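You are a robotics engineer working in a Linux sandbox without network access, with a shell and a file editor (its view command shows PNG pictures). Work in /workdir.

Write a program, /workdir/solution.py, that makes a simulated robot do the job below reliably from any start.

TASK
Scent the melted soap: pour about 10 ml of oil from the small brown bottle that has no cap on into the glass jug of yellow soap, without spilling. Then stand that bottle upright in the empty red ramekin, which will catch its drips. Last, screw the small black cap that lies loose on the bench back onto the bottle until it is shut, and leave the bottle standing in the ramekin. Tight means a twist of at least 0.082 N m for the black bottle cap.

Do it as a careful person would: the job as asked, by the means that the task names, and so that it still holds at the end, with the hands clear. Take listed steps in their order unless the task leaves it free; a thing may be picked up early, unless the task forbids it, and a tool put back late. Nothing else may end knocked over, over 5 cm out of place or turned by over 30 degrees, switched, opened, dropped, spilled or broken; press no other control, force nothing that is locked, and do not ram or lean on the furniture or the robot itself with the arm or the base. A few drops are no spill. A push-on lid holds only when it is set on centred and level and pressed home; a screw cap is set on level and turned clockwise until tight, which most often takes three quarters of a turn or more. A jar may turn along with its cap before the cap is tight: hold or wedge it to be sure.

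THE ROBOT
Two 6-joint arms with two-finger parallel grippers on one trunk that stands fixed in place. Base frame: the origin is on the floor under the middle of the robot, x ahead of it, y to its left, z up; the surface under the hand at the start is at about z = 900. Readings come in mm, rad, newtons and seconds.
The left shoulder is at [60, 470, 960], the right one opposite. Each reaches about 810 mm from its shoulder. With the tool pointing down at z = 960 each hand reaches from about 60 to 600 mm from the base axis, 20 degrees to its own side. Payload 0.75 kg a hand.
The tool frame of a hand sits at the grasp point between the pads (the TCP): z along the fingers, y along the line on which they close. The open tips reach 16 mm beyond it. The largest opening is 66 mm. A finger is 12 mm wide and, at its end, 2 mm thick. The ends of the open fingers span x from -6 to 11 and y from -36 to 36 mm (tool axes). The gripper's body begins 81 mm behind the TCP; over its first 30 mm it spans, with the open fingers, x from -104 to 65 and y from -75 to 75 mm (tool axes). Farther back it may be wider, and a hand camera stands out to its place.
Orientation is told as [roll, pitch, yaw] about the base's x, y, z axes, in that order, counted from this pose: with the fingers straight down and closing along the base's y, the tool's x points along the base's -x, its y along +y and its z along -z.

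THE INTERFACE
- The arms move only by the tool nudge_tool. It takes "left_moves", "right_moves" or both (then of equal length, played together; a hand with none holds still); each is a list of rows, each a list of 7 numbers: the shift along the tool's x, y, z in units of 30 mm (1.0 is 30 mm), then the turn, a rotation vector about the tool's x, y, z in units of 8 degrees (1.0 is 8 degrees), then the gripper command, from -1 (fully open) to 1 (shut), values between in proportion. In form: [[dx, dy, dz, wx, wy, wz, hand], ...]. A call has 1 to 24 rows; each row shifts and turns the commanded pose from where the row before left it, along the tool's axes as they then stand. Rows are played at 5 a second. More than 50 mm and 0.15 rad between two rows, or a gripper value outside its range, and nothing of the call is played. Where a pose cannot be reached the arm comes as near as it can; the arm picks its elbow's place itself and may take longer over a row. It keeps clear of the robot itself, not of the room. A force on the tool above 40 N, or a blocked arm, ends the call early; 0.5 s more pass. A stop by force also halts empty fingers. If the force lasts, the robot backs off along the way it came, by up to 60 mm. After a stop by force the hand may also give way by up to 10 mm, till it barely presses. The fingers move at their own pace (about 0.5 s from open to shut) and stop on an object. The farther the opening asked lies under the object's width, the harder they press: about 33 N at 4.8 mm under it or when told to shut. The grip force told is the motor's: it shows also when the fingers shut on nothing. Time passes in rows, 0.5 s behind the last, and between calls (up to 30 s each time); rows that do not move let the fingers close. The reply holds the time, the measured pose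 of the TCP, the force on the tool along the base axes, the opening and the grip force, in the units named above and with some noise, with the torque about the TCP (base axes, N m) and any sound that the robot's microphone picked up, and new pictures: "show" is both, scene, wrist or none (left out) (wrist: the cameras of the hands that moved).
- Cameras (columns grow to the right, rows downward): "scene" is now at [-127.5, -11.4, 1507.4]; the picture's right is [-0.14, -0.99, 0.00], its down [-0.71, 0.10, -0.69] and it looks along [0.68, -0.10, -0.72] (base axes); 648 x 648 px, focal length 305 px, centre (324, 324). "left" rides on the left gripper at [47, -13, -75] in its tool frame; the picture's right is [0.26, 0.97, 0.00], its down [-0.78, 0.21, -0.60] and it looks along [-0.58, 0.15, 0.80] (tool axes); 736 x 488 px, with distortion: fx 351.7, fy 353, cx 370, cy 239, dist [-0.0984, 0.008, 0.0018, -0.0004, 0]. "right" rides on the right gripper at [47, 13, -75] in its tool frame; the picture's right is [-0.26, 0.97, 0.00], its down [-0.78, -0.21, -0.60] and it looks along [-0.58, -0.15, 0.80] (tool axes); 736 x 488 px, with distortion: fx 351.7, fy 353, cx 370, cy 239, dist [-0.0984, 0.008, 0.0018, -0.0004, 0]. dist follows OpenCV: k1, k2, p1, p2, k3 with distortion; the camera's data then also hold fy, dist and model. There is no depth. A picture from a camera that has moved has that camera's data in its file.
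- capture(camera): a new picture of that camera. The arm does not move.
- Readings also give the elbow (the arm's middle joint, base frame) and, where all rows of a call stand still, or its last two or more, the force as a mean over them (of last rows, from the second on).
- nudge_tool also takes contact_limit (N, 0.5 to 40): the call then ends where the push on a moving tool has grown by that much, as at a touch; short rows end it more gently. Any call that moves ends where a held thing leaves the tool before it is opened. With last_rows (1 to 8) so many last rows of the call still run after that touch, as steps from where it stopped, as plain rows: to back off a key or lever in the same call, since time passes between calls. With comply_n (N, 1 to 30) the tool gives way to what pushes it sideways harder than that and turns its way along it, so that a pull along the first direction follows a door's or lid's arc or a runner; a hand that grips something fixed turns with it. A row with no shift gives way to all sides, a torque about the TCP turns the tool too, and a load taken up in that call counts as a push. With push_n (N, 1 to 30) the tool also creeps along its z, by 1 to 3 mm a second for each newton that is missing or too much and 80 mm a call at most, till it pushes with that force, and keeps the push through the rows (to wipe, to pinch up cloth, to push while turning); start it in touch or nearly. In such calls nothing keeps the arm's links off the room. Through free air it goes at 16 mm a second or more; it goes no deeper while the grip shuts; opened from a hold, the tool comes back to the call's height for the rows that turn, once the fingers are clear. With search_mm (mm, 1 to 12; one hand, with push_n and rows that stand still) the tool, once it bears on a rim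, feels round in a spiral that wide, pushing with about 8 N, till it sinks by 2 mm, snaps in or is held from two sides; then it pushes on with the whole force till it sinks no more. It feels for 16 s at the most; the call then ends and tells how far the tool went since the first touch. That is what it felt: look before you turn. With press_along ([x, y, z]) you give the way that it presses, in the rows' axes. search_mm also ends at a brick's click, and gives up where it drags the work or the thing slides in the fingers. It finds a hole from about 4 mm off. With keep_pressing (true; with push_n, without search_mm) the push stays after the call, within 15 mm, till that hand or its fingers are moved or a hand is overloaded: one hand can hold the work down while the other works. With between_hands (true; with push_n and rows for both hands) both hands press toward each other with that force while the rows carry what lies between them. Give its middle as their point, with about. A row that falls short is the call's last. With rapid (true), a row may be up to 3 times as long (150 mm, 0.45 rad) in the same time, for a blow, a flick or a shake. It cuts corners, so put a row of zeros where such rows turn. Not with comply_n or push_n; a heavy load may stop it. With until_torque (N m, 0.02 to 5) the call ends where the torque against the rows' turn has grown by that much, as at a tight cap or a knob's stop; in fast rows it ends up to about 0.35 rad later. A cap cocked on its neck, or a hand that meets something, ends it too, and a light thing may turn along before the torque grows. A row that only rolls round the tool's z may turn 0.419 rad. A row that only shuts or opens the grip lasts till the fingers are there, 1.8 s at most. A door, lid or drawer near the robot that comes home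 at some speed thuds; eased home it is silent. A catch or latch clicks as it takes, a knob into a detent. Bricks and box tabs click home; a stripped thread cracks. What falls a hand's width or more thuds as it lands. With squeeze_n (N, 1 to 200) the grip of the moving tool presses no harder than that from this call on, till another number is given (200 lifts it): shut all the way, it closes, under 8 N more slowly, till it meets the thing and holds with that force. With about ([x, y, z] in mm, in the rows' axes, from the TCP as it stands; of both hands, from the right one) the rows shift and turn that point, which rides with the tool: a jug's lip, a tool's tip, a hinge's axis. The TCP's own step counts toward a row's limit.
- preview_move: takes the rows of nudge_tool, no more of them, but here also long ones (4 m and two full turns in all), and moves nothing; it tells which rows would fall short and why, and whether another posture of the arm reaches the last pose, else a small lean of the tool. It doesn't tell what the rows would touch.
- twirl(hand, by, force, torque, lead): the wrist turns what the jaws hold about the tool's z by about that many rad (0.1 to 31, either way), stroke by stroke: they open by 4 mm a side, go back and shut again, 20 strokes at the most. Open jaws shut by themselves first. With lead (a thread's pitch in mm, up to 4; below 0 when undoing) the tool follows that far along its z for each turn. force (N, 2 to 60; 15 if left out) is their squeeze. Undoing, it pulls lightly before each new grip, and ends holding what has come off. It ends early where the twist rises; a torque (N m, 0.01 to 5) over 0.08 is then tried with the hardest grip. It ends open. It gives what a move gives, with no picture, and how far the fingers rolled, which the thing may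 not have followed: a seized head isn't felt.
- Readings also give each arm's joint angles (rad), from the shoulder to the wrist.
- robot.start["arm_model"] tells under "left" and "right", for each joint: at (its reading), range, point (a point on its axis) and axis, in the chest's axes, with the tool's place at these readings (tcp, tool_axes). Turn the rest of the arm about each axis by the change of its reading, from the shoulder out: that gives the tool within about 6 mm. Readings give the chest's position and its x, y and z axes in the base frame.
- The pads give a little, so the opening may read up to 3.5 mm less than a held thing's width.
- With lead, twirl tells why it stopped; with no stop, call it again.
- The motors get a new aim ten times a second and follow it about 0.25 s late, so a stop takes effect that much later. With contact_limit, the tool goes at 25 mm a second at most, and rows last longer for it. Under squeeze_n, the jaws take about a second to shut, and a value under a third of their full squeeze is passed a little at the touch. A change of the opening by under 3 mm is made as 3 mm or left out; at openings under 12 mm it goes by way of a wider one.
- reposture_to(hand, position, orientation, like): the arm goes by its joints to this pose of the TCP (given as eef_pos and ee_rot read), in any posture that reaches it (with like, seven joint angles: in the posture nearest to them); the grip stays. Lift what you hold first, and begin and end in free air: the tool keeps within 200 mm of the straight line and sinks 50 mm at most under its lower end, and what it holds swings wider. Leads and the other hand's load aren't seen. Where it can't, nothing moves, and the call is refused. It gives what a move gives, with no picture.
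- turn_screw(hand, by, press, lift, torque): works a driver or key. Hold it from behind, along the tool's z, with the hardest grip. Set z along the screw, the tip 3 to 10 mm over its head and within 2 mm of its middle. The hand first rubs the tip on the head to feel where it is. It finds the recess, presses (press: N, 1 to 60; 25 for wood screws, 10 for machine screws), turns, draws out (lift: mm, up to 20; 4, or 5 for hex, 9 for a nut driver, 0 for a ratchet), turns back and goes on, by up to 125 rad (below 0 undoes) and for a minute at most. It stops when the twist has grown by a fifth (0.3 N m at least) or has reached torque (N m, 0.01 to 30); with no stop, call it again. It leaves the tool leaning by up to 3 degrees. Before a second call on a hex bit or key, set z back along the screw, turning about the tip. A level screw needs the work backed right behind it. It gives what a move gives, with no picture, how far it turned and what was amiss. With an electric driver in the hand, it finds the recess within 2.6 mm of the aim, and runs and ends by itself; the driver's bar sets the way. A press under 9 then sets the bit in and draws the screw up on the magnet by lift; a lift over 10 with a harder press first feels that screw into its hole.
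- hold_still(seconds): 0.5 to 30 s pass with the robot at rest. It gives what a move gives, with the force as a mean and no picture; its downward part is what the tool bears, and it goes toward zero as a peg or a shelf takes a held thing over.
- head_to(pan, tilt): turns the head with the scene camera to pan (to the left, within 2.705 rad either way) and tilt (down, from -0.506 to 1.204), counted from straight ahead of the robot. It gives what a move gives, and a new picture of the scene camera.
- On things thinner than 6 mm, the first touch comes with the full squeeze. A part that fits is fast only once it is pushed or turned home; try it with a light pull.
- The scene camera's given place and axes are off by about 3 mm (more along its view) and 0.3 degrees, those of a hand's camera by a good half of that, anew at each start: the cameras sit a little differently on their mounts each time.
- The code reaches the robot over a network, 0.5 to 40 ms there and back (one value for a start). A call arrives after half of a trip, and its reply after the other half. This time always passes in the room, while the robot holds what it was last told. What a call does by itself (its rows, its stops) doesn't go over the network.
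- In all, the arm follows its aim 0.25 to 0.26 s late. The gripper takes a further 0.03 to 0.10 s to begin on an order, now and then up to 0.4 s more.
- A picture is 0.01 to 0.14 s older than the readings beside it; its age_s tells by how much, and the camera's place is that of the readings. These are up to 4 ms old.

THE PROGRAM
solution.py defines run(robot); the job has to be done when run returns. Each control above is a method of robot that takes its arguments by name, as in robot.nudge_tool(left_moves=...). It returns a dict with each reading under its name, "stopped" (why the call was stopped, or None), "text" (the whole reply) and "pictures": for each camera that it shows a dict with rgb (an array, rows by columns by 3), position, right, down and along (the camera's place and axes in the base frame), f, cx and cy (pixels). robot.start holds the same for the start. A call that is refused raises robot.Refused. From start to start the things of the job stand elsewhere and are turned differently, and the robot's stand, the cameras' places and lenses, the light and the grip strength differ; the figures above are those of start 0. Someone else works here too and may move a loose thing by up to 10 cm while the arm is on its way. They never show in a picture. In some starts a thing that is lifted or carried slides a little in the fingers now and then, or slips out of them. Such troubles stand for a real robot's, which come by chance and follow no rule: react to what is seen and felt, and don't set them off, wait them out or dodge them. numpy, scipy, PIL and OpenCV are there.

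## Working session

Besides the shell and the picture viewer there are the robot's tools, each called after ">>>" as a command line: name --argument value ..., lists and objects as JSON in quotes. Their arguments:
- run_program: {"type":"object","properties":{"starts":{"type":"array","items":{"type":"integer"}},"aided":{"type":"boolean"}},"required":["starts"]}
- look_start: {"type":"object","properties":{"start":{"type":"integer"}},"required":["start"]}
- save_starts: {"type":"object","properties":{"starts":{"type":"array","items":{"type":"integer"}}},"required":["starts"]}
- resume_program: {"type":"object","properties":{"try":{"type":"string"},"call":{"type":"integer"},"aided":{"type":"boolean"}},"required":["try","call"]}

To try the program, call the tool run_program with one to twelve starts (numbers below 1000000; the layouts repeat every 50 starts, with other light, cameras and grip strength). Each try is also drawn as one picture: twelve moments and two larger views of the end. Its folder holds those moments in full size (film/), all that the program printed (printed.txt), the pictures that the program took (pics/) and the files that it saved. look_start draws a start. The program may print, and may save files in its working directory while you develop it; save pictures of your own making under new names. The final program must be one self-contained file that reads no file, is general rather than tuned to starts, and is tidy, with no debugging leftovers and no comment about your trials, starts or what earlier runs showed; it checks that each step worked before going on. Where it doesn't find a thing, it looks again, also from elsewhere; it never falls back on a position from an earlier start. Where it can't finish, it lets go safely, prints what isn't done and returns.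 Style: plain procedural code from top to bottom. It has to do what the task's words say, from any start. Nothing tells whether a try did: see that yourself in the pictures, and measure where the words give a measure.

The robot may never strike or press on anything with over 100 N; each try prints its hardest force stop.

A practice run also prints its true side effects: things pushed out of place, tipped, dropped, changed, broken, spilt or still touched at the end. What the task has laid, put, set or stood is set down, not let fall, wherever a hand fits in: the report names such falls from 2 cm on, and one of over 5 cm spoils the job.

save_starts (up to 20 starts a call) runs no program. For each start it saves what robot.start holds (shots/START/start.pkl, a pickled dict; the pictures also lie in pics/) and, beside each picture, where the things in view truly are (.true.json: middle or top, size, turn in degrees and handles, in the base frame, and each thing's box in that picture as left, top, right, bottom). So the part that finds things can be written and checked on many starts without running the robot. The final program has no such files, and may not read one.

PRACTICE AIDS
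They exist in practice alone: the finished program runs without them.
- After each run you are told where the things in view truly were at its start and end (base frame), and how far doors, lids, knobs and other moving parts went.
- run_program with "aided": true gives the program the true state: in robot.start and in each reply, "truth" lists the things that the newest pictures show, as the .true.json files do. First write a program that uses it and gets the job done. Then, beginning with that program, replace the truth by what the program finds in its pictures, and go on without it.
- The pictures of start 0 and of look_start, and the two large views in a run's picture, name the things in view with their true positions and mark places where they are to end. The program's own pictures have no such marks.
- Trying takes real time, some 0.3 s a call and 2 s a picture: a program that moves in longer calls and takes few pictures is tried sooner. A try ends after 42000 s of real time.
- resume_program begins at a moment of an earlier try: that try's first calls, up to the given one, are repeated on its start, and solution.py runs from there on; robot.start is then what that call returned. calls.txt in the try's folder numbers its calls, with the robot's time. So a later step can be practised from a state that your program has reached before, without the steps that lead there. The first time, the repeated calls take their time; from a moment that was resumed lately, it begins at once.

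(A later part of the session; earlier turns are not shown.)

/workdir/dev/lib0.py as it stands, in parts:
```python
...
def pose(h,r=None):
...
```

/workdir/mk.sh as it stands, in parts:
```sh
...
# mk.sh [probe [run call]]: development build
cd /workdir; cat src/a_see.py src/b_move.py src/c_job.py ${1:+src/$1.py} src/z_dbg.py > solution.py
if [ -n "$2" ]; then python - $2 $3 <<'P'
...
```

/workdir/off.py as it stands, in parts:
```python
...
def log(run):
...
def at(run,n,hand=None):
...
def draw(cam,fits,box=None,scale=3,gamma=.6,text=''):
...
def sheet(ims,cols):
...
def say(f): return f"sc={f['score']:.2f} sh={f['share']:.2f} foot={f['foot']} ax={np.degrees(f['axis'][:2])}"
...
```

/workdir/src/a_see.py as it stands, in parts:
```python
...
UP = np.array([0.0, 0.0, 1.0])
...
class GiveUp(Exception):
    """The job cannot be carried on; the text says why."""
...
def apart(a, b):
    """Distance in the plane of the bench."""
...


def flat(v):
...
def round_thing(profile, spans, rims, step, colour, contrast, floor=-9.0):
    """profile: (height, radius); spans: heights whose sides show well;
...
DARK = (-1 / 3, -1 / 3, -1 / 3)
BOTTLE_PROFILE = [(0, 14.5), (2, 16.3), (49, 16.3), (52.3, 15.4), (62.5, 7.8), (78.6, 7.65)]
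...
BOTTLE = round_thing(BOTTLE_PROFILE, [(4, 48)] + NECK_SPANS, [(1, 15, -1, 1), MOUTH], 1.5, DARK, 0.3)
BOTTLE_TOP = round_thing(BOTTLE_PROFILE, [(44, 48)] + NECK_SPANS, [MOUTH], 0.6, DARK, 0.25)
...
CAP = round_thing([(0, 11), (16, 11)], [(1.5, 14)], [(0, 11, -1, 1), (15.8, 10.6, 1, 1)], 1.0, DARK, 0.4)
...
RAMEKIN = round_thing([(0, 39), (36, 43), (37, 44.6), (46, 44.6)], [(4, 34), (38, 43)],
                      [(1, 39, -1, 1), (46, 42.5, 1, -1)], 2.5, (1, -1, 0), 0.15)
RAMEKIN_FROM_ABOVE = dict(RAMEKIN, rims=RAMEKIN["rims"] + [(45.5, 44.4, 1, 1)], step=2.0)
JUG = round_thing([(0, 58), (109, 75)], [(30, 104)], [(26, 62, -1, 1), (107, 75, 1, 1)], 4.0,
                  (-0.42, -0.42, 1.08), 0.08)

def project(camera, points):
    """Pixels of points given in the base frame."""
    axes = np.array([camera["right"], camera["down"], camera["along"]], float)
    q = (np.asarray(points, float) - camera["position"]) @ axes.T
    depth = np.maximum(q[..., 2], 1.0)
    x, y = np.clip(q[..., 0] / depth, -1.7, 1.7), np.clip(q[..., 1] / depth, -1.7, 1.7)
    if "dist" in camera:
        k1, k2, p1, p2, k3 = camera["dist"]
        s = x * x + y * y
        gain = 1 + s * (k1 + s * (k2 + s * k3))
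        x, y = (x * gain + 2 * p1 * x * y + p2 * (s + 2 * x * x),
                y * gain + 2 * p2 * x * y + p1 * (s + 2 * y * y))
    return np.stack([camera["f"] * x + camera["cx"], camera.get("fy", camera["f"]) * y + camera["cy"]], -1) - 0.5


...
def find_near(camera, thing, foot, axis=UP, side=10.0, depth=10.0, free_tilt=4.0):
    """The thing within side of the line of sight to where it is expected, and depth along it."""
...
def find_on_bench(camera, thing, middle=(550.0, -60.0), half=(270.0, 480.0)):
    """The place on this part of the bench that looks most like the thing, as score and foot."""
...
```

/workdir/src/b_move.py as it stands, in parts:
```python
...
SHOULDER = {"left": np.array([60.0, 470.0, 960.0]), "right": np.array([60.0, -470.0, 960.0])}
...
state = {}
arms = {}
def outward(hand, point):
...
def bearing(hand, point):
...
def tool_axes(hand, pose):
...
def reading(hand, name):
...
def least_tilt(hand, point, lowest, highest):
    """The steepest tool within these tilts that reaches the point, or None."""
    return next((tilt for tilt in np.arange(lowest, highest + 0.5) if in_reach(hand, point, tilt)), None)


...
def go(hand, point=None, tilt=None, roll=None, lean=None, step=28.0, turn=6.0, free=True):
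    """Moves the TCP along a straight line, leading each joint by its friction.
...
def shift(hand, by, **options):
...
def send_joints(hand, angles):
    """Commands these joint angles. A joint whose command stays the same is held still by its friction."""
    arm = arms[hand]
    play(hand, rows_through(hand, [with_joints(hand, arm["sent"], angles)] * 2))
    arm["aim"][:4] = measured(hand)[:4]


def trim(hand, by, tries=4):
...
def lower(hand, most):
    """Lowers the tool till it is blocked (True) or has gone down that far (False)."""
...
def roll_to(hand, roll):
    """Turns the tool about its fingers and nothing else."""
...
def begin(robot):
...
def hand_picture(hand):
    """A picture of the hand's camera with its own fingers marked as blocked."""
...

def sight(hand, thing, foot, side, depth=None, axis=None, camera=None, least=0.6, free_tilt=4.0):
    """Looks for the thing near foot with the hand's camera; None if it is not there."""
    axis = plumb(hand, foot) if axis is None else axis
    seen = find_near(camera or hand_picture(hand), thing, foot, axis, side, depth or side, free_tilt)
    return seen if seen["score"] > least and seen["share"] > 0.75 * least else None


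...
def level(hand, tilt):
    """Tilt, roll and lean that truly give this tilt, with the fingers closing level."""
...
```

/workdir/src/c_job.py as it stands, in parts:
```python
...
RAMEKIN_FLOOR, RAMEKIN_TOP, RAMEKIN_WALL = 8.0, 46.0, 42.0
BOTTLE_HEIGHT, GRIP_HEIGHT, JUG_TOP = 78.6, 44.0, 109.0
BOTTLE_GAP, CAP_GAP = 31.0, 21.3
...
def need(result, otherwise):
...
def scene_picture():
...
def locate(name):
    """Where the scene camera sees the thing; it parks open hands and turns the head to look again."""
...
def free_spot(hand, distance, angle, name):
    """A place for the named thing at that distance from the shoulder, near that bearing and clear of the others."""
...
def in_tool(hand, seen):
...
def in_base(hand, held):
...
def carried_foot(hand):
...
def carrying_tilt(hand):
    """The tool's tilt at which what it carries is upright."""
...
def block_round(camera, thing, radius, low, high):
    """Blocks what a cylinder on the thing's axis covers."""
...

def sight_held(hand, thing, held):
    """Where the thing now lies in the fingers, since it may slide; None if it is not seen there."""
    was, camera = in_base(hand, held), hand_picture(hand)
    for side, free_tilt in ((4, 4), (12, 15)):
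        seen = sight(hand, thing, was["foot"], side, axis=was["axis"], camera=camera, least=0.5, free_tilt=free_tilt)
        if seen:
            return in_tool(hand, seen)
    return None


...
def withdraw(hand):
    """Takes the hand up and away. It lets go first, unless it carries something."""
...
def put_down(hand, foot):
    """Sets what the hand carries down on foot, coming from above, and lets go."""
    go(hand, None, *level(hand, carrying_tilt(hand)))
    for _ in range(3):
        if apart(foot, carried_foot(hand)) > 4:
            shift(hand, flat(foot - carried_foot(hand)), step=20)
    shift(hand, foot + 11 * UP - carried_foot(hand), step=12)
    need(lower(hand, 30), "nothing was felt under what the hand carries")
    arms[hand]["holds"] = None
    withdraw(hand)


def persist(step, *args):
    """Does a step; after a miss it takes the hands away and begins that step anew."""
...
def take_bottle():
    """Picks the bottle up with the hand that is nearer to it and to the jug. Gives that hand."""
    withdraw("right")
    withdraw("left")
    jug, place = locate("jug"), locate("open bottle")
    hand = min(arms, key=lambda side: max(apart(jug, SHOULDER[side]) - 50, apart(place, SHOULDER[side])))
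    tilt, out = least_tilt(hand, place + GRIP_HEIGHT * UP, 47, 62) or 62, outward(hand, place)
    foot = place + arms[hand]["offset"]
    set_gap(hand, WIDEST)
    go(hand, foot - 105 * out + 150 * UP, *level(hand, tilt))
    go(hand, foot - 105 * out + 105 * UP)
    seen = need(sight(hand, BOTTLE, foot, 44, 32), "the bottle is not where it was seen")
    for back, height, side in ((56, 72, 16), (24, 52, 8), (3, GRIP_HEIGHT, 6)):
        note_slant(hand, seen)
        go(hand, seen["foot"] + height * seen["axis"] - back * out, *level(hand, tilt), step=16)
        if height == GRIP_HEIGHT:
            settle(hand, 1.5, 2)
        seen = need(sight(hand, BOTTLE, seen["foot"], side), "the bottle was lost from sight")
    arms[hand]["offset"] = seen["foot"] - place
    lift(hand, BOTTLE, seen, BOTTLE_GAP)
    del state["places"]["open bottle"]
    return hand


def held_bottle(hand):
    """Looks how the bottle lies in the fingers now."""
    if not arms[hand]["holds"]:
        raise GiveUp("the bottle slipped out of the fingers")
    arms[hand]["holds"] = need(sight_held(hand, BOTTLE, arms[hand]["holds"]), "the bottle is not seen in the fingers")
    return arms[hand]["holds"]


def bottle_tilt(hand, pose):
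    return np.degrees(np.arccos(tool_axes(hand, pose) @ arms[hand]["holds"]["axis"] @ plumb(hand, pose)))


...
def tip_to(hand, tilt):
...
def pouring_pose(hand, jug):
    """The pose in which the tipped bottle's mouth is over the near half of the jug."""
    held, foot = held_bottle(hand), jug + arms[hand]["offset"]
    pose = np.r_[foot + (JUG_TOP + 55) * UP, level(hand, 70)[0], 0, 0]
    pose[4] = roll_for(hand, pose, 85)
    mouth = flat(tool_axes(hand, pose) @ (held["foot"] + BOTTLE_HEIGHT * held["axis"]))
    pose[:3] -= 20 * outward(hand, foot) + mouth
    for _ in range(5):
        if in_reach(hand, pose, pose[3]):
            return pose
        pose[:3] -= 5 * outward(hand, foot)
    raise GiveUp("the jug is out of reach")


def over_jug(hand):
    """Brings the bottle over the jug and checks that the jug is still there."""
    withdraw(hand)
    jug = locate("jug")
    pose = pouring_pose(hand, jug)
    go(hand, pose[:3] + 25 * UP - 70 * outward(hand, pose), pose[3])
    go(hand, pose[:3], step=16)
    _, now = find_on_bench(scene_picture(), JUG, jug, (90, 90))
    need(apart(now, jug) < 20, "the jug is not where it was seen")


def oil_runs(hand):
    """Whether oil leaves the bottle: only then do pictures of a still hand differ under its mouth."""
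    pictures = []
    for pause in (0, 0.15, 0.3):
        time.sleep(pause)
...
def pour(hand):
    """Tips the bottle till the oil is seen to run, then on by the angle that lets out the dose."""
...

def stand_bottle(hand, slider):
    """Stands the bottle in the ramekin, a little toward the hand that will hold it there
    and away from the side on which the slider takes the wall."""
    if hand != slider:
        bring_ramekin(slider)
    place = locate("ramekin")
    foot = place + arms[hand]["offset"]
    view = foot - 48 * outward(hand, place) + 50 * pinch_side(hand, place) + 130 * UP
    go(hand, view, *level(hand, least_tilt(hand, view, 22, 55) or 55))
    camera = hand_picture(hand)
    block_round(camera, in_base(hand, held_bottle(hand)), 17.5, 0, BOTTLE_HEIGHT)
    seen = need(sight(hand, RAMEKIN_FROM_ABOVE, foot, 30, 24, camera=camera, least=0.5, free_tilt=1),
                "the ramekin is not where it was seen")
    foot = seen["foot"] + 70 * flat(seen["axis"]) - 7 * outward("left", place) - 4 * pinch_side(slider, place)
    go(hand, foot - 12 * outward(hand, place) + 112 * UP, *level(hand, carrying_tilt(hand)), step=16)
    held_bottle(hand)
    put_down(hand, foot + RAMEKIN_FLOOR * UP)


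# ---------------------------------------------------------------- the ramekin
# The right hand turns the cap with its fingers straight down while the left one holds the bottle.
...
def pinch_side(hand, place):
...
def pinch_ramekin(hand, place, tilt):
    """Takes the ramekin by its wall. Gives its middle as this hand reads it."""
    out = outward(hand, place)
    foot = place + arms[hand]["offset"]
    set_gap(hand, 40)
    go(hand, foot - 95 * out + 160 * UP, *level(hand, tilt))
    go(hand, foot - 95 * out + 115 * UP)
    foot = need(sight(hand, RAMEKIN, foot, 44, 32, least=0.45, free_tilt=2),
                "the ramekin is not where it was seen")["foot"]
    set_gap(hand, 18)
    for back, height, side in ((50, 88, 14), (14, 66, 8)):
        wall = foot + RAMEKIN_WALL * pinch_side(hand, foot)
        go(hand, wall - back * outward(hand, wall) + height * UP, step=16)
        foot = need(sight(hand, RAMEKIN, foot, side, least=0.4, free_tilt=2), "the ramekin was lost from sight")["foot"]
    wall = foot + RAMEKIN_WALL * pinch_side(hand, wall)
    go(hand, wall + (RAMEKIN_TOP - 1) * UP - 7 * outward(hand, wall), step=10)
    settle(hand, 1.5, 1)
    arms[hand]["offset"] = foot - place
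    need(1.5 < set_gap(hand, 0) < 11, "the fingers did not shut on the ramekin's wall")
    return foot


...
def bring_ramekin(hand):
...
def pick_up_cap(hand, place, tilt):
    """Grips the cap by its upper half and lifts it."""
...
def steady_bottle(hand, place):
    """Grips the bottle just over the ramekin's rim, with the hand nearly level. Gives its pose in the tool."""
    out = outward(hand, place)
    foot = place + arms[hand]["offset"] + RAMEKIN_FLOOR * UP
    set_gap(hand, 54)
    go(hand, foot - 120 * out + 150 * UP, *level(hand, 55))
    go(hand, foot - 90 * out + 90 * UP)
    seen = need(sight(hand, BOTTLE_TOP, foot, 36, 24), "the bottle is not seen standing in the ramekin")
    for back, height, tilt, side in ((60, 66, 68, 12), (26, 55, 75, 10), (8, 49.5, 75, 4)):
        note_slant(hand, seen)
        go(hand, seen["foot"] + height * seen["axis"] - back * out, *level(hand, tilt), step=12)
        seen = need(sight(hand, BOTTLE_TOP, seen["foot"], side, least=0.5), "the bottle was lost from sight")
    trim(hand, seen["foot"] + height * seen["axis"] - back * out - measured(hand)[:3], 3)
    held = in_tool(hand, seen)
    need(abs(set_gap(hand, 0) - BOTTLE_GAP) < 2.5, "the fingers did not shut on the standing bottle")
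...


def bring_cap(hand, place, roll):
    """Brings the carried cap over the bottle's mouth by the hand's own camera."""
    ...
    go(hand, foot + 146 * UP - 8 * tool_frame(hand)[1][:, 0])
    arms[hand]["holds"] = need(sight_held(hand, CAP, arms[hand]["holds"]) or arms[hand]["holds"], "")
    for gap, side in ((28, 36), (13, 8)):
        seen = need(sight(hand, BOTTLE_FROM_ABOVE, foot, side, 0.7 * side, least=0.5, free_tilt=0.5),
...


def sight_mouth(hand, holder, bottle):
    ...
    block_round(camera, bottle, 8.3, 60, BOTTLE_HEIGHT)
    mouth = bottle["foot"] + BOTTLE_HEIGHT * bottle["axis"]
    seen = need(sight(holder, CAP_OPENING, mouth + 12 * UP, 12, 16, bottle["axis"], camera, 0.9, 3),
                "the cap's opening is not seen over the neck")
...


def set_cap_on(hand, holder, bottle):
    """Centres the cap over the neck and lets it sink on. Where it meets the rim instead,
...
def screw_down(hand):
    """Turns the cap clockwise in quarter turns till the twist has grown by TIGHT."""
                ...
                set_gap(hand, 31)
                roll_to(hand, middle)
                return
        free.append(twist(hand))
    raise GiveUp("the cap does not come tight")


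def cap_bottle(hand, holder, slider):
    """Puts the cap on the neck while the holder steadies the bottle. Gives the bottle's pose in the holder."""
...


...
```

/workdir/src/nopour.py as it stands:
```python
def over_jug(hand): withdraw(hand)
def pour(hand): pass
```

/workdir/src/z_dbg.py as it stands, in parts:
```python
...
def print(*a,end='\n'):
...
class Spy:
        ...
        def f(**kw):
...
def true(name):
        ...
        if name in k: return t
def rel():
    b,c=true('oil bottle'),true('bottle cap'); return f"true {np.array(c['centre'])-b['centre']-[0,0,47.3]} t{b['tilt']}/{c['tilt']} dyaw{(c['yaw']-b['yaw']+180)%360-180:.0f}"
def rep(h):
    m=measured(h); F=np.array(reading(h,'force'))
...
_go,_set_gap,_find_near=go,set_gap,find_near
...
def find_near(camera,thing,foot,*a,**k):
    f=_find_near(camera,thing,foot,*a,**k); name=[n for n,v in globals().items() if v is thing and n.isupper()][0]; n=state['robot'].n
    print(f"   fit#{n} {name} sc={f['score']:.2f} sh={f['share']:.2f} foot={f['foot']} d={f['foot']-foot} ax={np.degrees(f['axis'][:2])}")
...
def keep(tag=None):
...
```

View /workdir/m.png

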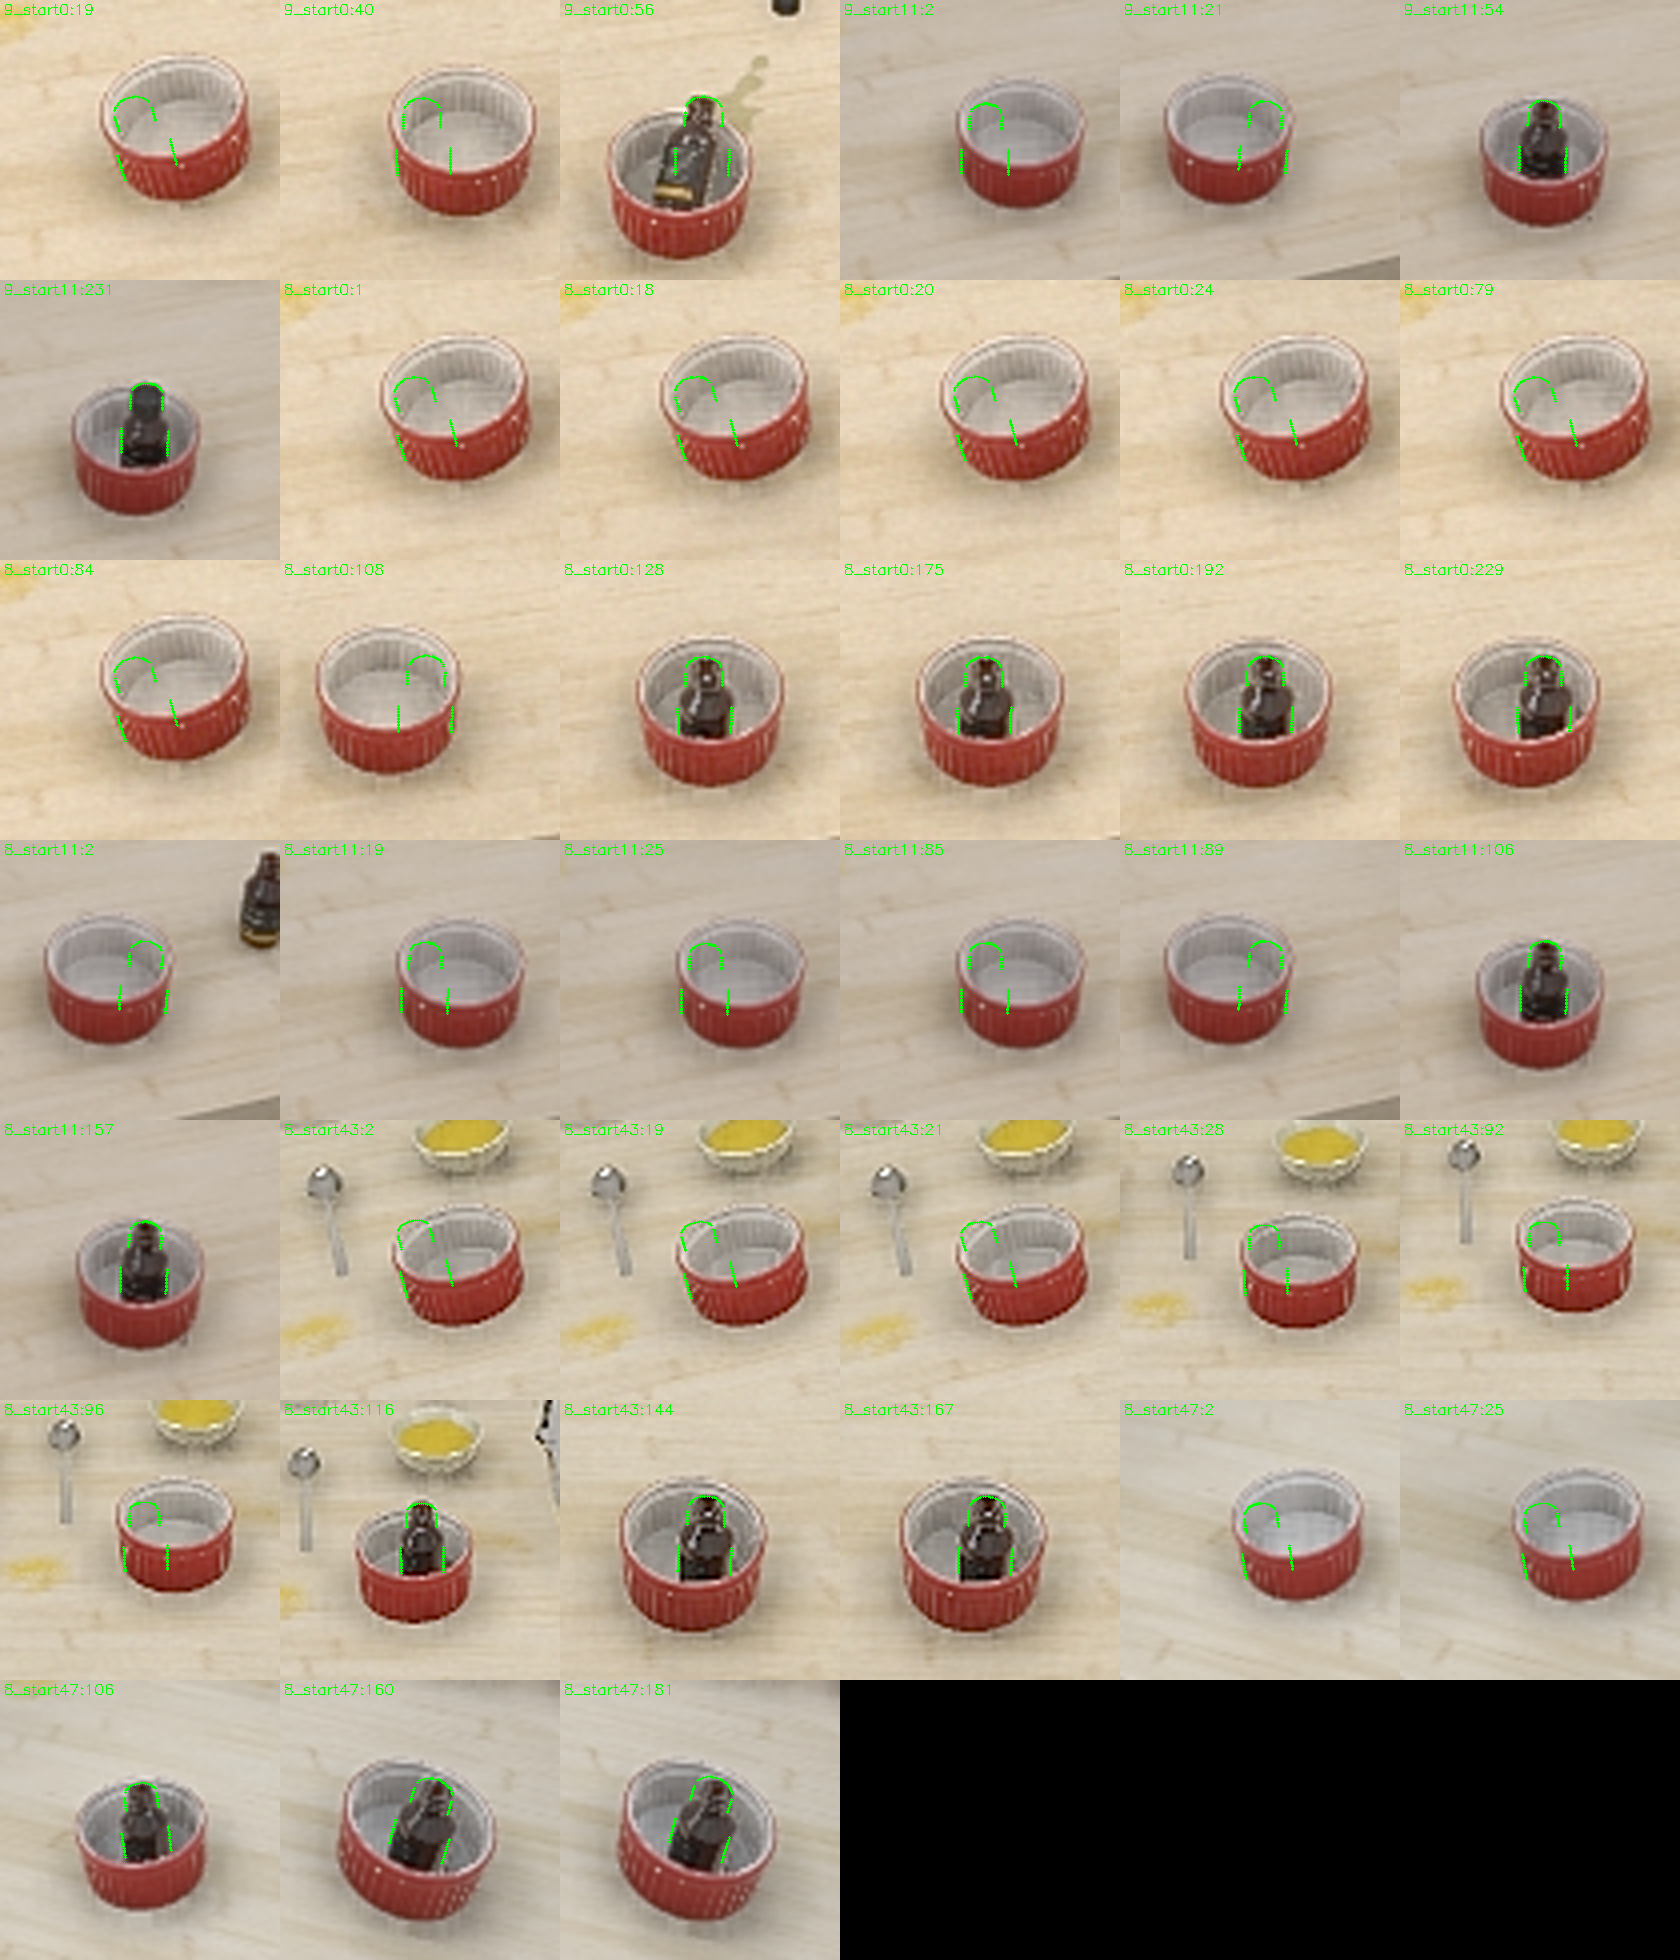

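```bash
cd /workdir && cat > t7.py <<'E'
from off import *
run='029_start11'; d,L=log(run)
n0=max(n for n,e in enumerate(L) for f in e.get('fits',[]) if f[0]=='BOTTLE_TOP')
cam0=at(run,n0); f=L[n0]['fits'][-1][4]; held=in_tool('left',f)
ims=[draw(cam0,[(BOTTLE_TOP,f)],(130,130),2.5,.5)]
cam=at(run,225); b=in_base('left',held)
CP=[(0,14.5),(2,16.3),(49,16.3),(52.3,15.4),(62.5,7.8),(66,7.8),(66.3,11),(82.3,11)]
CAPPED=round_thing(CP,[(44,48),(54,60.5),(68,80)],[(82.1,10.6,1,1)],1.0,DARK,0.3)
g=find_near(cam,CAPPED,b['foot'],b['axis'],6,6,4); print(say(g),g['foot']-b['foot'])
ims.append(draw(cam,[(CAPPED,g),(BOTTLE_TOP,b)],(130,130),2.5,.5))
for up in (-2,-1,0,1,2,3,4):
    CP=[(0,14.5),(2,16.3),(49,16.3),(52.3,15.4),(62.5,7.8),(66+up,7.8),(66.3+up,11),(82.3+up,11)]
    T=round_thing(CP,[(44,48),(54,60.5),(68+up,80+up)],[(82.1+up,10.6,1,1)],1.0,DARK,0.3)
    g=find_near(cam,T,b['foot'],b['axis'],6,6,4); print(up,say(g),g['foot']-b['foot'])
sheet(ims,2)
E
python t7.py
```

```text
sc=0.79 sh=0.93 foot=[ 418.2 -139.   899.7] ax=[-1.5 -0.9] [-0.3 -2.4  1.8]
-2 sc=0.83 sh=0.83 foot=[ 421.2 -138.8  901.2] ax=[-4.4 -0.4] [ 2.6 -2.2  3.3]
-1 sc=0.80 sh=0.91 foot=[ 419.5 -139.8  900.2] ax=[-3.   0.3] [ 1.  -3.2  2.3]
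0 sc=0.79 sh=0.93 foot=[ 418.2 -139.   899.7] ax=[-1.5 -0.9] [-0.3 -2.4  1.8]
1 sc=0.84 sh=0.78 foot=[ 420.1 -138.7  898.5] ax=[-3.1 -0.8] [ 1.5 -2.1  0.6]
2 sc=0.87 sh=0.78 foot=[ 420.3 -139.   897.4] ax=[-3.3 -0.5] [ 1.7 -2.4 -0.5]
3 sc=0.88 sh=0.80 foot=[ 420.4 -139.   896.4] ax=[-3.4 -0.5] [ 1.9 -2.3 -1.5]
4 sc=0.88 sh=0.79 foot=[ 420.4 -139.2  895.4] ax=[-3.3 -0.3] [ 1.8 -2.6 -2.5]
```

View /workdir/m.png

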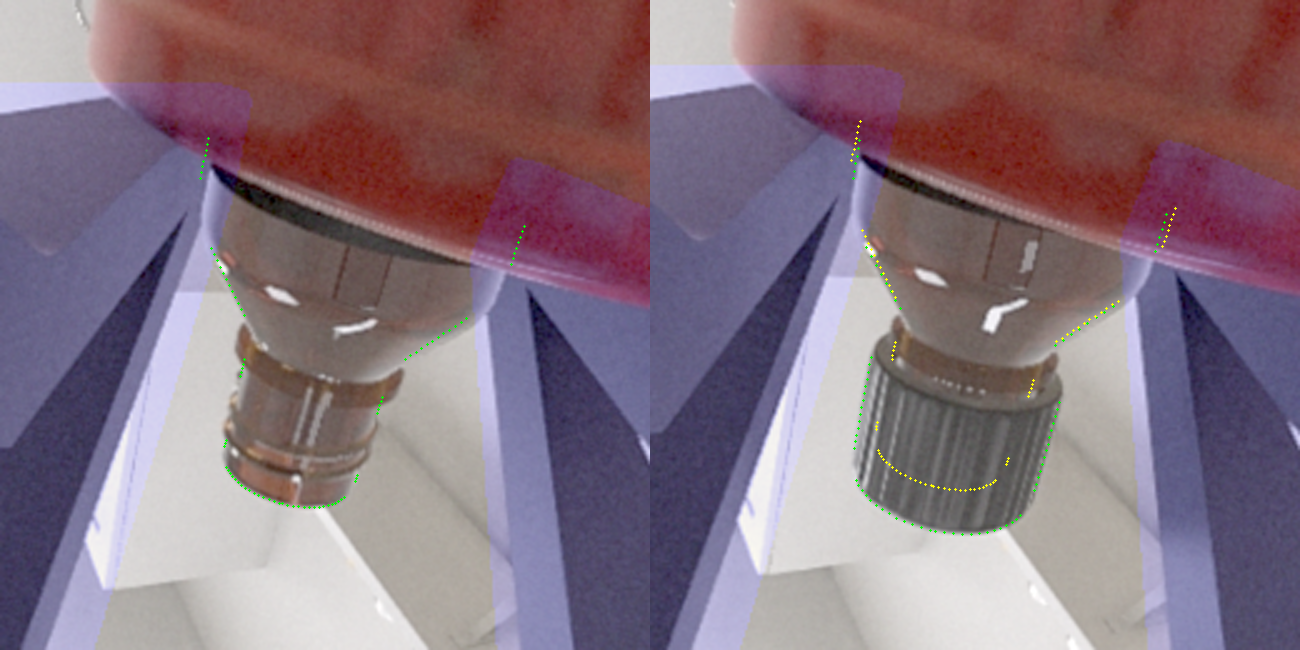

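```bash
cd /workdir && python - <<'E'
import re
a=open('src/a_see.py').read()
a=a.replace('''RAMEKIN_FROM_ABOVE = dict(RAMEKIN, rims=RAMEKIN["rims"] + [(45.5, 44.4, 1, 1)], step=2.0)
''','''RAMEKIN_RIM = round_thing(RAMEKIN["profile"], [(43, 43.5)], [(45, 44.6, 1, 1)], 2.0, (1, -2, 1), 0.1)
''')
a=a.replace('''def project(camera, points):''','''def capped_bottle(proud):
    """The bottle with its cap standing that much higher than a shut one."""
    profile = BOTTLE_PROFILE[:-1] + [(66 + proud, 7.8), (66.3 + proud, 11), (82.3 + proud, 11)]
    spans = [(44, 48), (54, 60.5), (68 + proud, 80 + proud)]
    return round_thing(profile, spans, [(82.1 + proud, 10.6, 1, 1)], 1.0, DARK, 0.3)


def project(camera, points):''')
open('src/a_see.py','w').write(a)
b=open('src/b_move.py').read()
b=b.replace("camera=None, least=0.6, free_tilt=4.0","camera=None, least=0.45, free_tilt=4.0")
open('src/b_move.py','w').write(b)
c=open('src/c_job.py').read()
def rep(x,y):
    global c
    assert c.count(x)==1,(x,c.count(x)); c=c.replace(x,y)
rep('''def sight_held(hand, thing, held):''','''def sight_held(hand, thing, held, camera=None):''')
rep("was, camera = in_base(hand, held), hand_picture(hand)","was, camera = in_base(hand, held), camera or hand_picture(hand)")
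rep('sight(hand, BOTTLE, foot, 44, 32)','sight(hand, BOTTLE, foot, 44, 32, least=0.6)')
rep('''def held_bottle(hand):''','''def held_bottle(hand, camera=None):''')
rep('''    if not arms[hand]["holds"]:
        raise GiveUp("the bottle slipped out of the fingers")
    arms[hand]["holds"] = need(sight_held(hand, BOTTLE, arms[hand]["holds"]), "the bottle is not seen in the fingers")
    return arms[hand]["holds"]
''','''    arm = arms[hand]
    need(arm["holds"] and reading(hand, "finger_gap") > 10, "the bottle slipped out of the fingers")
    arm["holds"] = need(sight_held(hand, BOTTLE, arm["holds"], camera), "the bottle is not seen in the fingers")
    return arm["holds"]
''')
rep('''def held_bottle(''','''def bottle_hand():
    """The hand that carries the bottle; it is picked up first if neither does."""
    return next((hand for hand in arms if arms[hand]["holds"]), None) or persist(take_bottle)


def held_bottle(''')
rep('''    need(lower(hand, 30), "nothing was felt under what the hand carries")
''','''    need(lower(hand, 30), "nothing was felt under what the hand carries")
    need(carried_foot(hand)[2] < foot[2] + 18, "what the hand carries met something on its way down")
''')
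rep('''def over_jug(hand):
    """Brings the bottle over the jug and checks that the jug is still there."""
''','''def over_jug():
    """Brings the bottle over the jug, half tipped, and checks that the jug is still there. Gives the hand."""
    hand = bottle_hand()
''')
rep('''    _, now = find_on_bench(scene_picture(), JUG, jug, (90, 90))
    need(apart(now, jug) < 20, "the jug is not where it was seen")
''','''    _, now = find_on_bench(scene_picture(), JUG, jug, (90, 90))
    need(apart(now, jug) < 20, "the jug is not where it was seen")
    planned = mouth_of(arms[hand]["holds"])
    held_bottle(hand)
    tip_to(hand, 55)
    need(np.linalg.norm(mouth_of(held_bottle(hand)) - planned) < 15, "the bottle slid in the fingers")
    return hand
''')
rep('''    mouth = flat(tool_axes(hand, pose) @ (held["foot"] + BOTTLE_HEIGHT * held["axis"]))
    pose[:3] -= 20 * outward(hand, foot) + mouth
''','''    pose[:3] -= 20 * outward(hand, foot) + flat(tool_axes(hand, pose) @ mouth_of(held))
''')
rep('''def bottle_tilt(''','''def mouth_of(bottle):
    return bottle["foot"] + BOTTLE_HEIGHT * bottle["axis"]


def bottle_tilt(''')
rep('''    held_bottle(hand)
    tip_to(hand, 55)
    held_bottle(hand)
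    for tilt''','''    for tilt''')
i=c.index('def stand_bottle'); j=c.index('# ---------------------------------------------------------------- the ramekin')
c=c[:i]+'''def stand_bottle(slider):
    """Stands the bottle in the ramekin, a little toward the hand that will hold it there
    and away from the side on which the slider takes the wall."""
    hand = bottle_hand()
    withdraw(hand)
    if hand != slider:
        bring_ramekin(slider)
    place = locate("ramekin")
    foot, out = place + arms[hand]["offset"], outward(hand, place)
    held_bottle(hand)
    go(hand, foot - 45 * out + 150 * UP, *level(hand, carrying_tilt(hand)))
    for back, side in ((32, 36), (12, 12)):
        shift(hand, foot - back * out + 66 * UP - carried_foot(hand), step=16)
        camera = hand_picture(hand)
        block_round(camera, in_base(hand, held_bottle(hand, camera)), 17.5, 0, BOTTLE_HEIGHT)
        seen = need(sight(hand, RAMEKIN_RIM, foot, side, 16, camera=camera, least=0.4, free_tilt=1),
                    "the ramekin is not where it was seen")
        foot = seen["foot"]
    foot = foot + 58 * flat(seen["axis"]) - 6 * outward("left", place) - 4 * pinch_side(slider, place)
    put_down(hand, foot + RAMEKIN_FLOOR * UP)
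    need(stands_in_ramekin(BOTTLE_TOP), "the bottle is not seen standing in the ramekin")


def stands_in_ramekin(bottle):
    place = locate("ramekin")
    seen = find_near(scene_picture(), bottle, place + RAMEKIN_FLOOR * UP, UP, 26, 0, 0.5)
    return seen["score"] > 0.35 and seen["share"] > 0.65


'''+c[j:]
rep(''', least=0.45, free_tilt=2),
                "the ramekin is not where it was seen")["foot"]''',''', free_tilt=2), "the ramekin is not where it was seen")["foot"]''')
rep('sight(hand, BOTTLE_TOP, foot, 36, 24)','sight(hand, BOTTLE_TOP, foot, 36, 24, least=0.6)')
rep('''    arms[hand]["holds"] = need(sight_held(hand, CAP, arms[hand]["holds"]) or arms[hand]["holds"], "")
''','''    need(abs(reading(hand, "finger_gap") - CAP_GAP) < 2.5, "the cap slipped out of the fingers")
    arms[hand]["holds"] = sight_held(hand, CAP, arms[hand]["holds"]) or arms[hand]["holds"]
''')
rep('''    mouth = bottle["foot"] + BOTTLE_HEIGHT * bottle["axis"]
    seen''','''    mouth = mouth_of(bottle)
    seen''')
rep('''                roll_to(hand, middle)
                return
''','''                roll_to(hand, middle)
                return turned
''')
i=c.index('def cap_bottle')
c=c[:i]+'''def cap_height(holder, bottle):
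    """How much higher than a shut one the cap stands, as the holder's camera sees it."""
    camera, bottle = hand_picture(holder), in_base(holder, bottle)
    heights = np.arange(-2.0, 8.0)
    shares = [find_near(camera, capped_bottle(proud), bottle["foot"], bottle["axis"], 6, 6)["share"] for proud in heights]
    print('   closed', np.round(shares, 2).tolist(), rel())
    return heights[np.argmax(shares)]


def cap_bottle(hand, holder, slider):
    """Screws the cap on while the holder steadies the bottle."""
    persist(fetch_cap, hand)
    bring_ramekin(slider)
    place = locate("ramekin")
    bottle = steady_bottle(holder, place)
    T(); keep((place, bottle))
    cap = locate("loose cap")
    need(apart(cap, SHOULDER[hand]) < 545, "the cap is out of reach")
    pick_up_cap(hand, cap, 0)
    bring_cap(hand, place, bearing(hand, place) - bearing(holder, place))
    keep((place, bottle))
    set_cap_on(hand, holder, bottle)
    keep((place, bottle))
    turned = screw_down(hand)
    withdraw(hand)
    cap_height(holder, bottle)
    withdraw(holder)


def let_go():
    """Sets down whatever is still carried and takes both hands away."""
    for hand in ("right", "left"):
        try:
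            if arms[hand]["holds"] and reading(hand, "finger_gap") > 26:
                roll_to(hand, 0)
            withdraw(hand)
            if arms[hand]["holds"]:
                put_down(hand, free_spot(hand, 420, 25 if hand == "right" else -25, None))
        except (Miss, state["robot"].Refused) as trouble:
            print("The", hand, "hand is not clear:", trouble)


def run(robot):
    begin(robot)
    to_do = ["pouring the oil", "standing the bottle in the ramekin", "screwing the cap on",
             "leaving the ramekin in its place with the bottle upright"]
    try:
        pour(persist(over_jug))
        to_do.pop(0)
        home = locate("ramekin")
        slider = "left" if apart(home, SHOULDER["left"]) < 725 else "right"
        keep((slider, home))
        persist(stand_bottle, slider)
        to_do.pop(0)
        T(); keep((slider, home))
        persist(cap_bottle, "right", "left", slider)
        to_do.pop(0)
        keep((slider, home))
        persist(slide_ramekin, slider, home)
        T()
        need(stands_in_ramekin(capped_bottle(0)), "the shut bottle is not seen standing in the ramekin")
        print("Done: the soap is scented and the shut bottle stands in the ramekin.")
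    except (GiveUp, Miss, robot.Refused) as trouble:
        let_go()
        print("Not done: " + "; ".join(to_do) + ". Reason: " + str(trouble))
'''
open('src/c_job.py','w').write(c)
z=open('src/z_dbg.py').read()
z=z.replace("f=_find_near(camera,thing,foot,*a,**k); name=[n for n,v in globals().items() if v is thing and n.isupper()][0]; n=state['robot'].n",
"f=_find_near(camera,thing,foot,*a,**k); name=([n for n,v in globals().items() if v is thing and n.isupper()]+['CAPPED'])[0]; n=state['robot'].n\n    if name=='CAPPED' and thing['profile'][-1][0]!=82.3: return f")
z=z.replace("def rel():\n","def rel():\n    if not true('bottle cap'): return ''\n")
open('src/z_dbg.py','w').write(z)
open('src/nopour.py','w').write("def over_jug(): hand=bottle_hand(); withdraw(hand); return hand\ndef pour(hand): pass\n")
open('off.py','a').write("CAPPED=capped_bottle(0)\n")
E
./mk.sh nopour
```

```text
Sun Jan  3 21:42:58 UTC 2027
```

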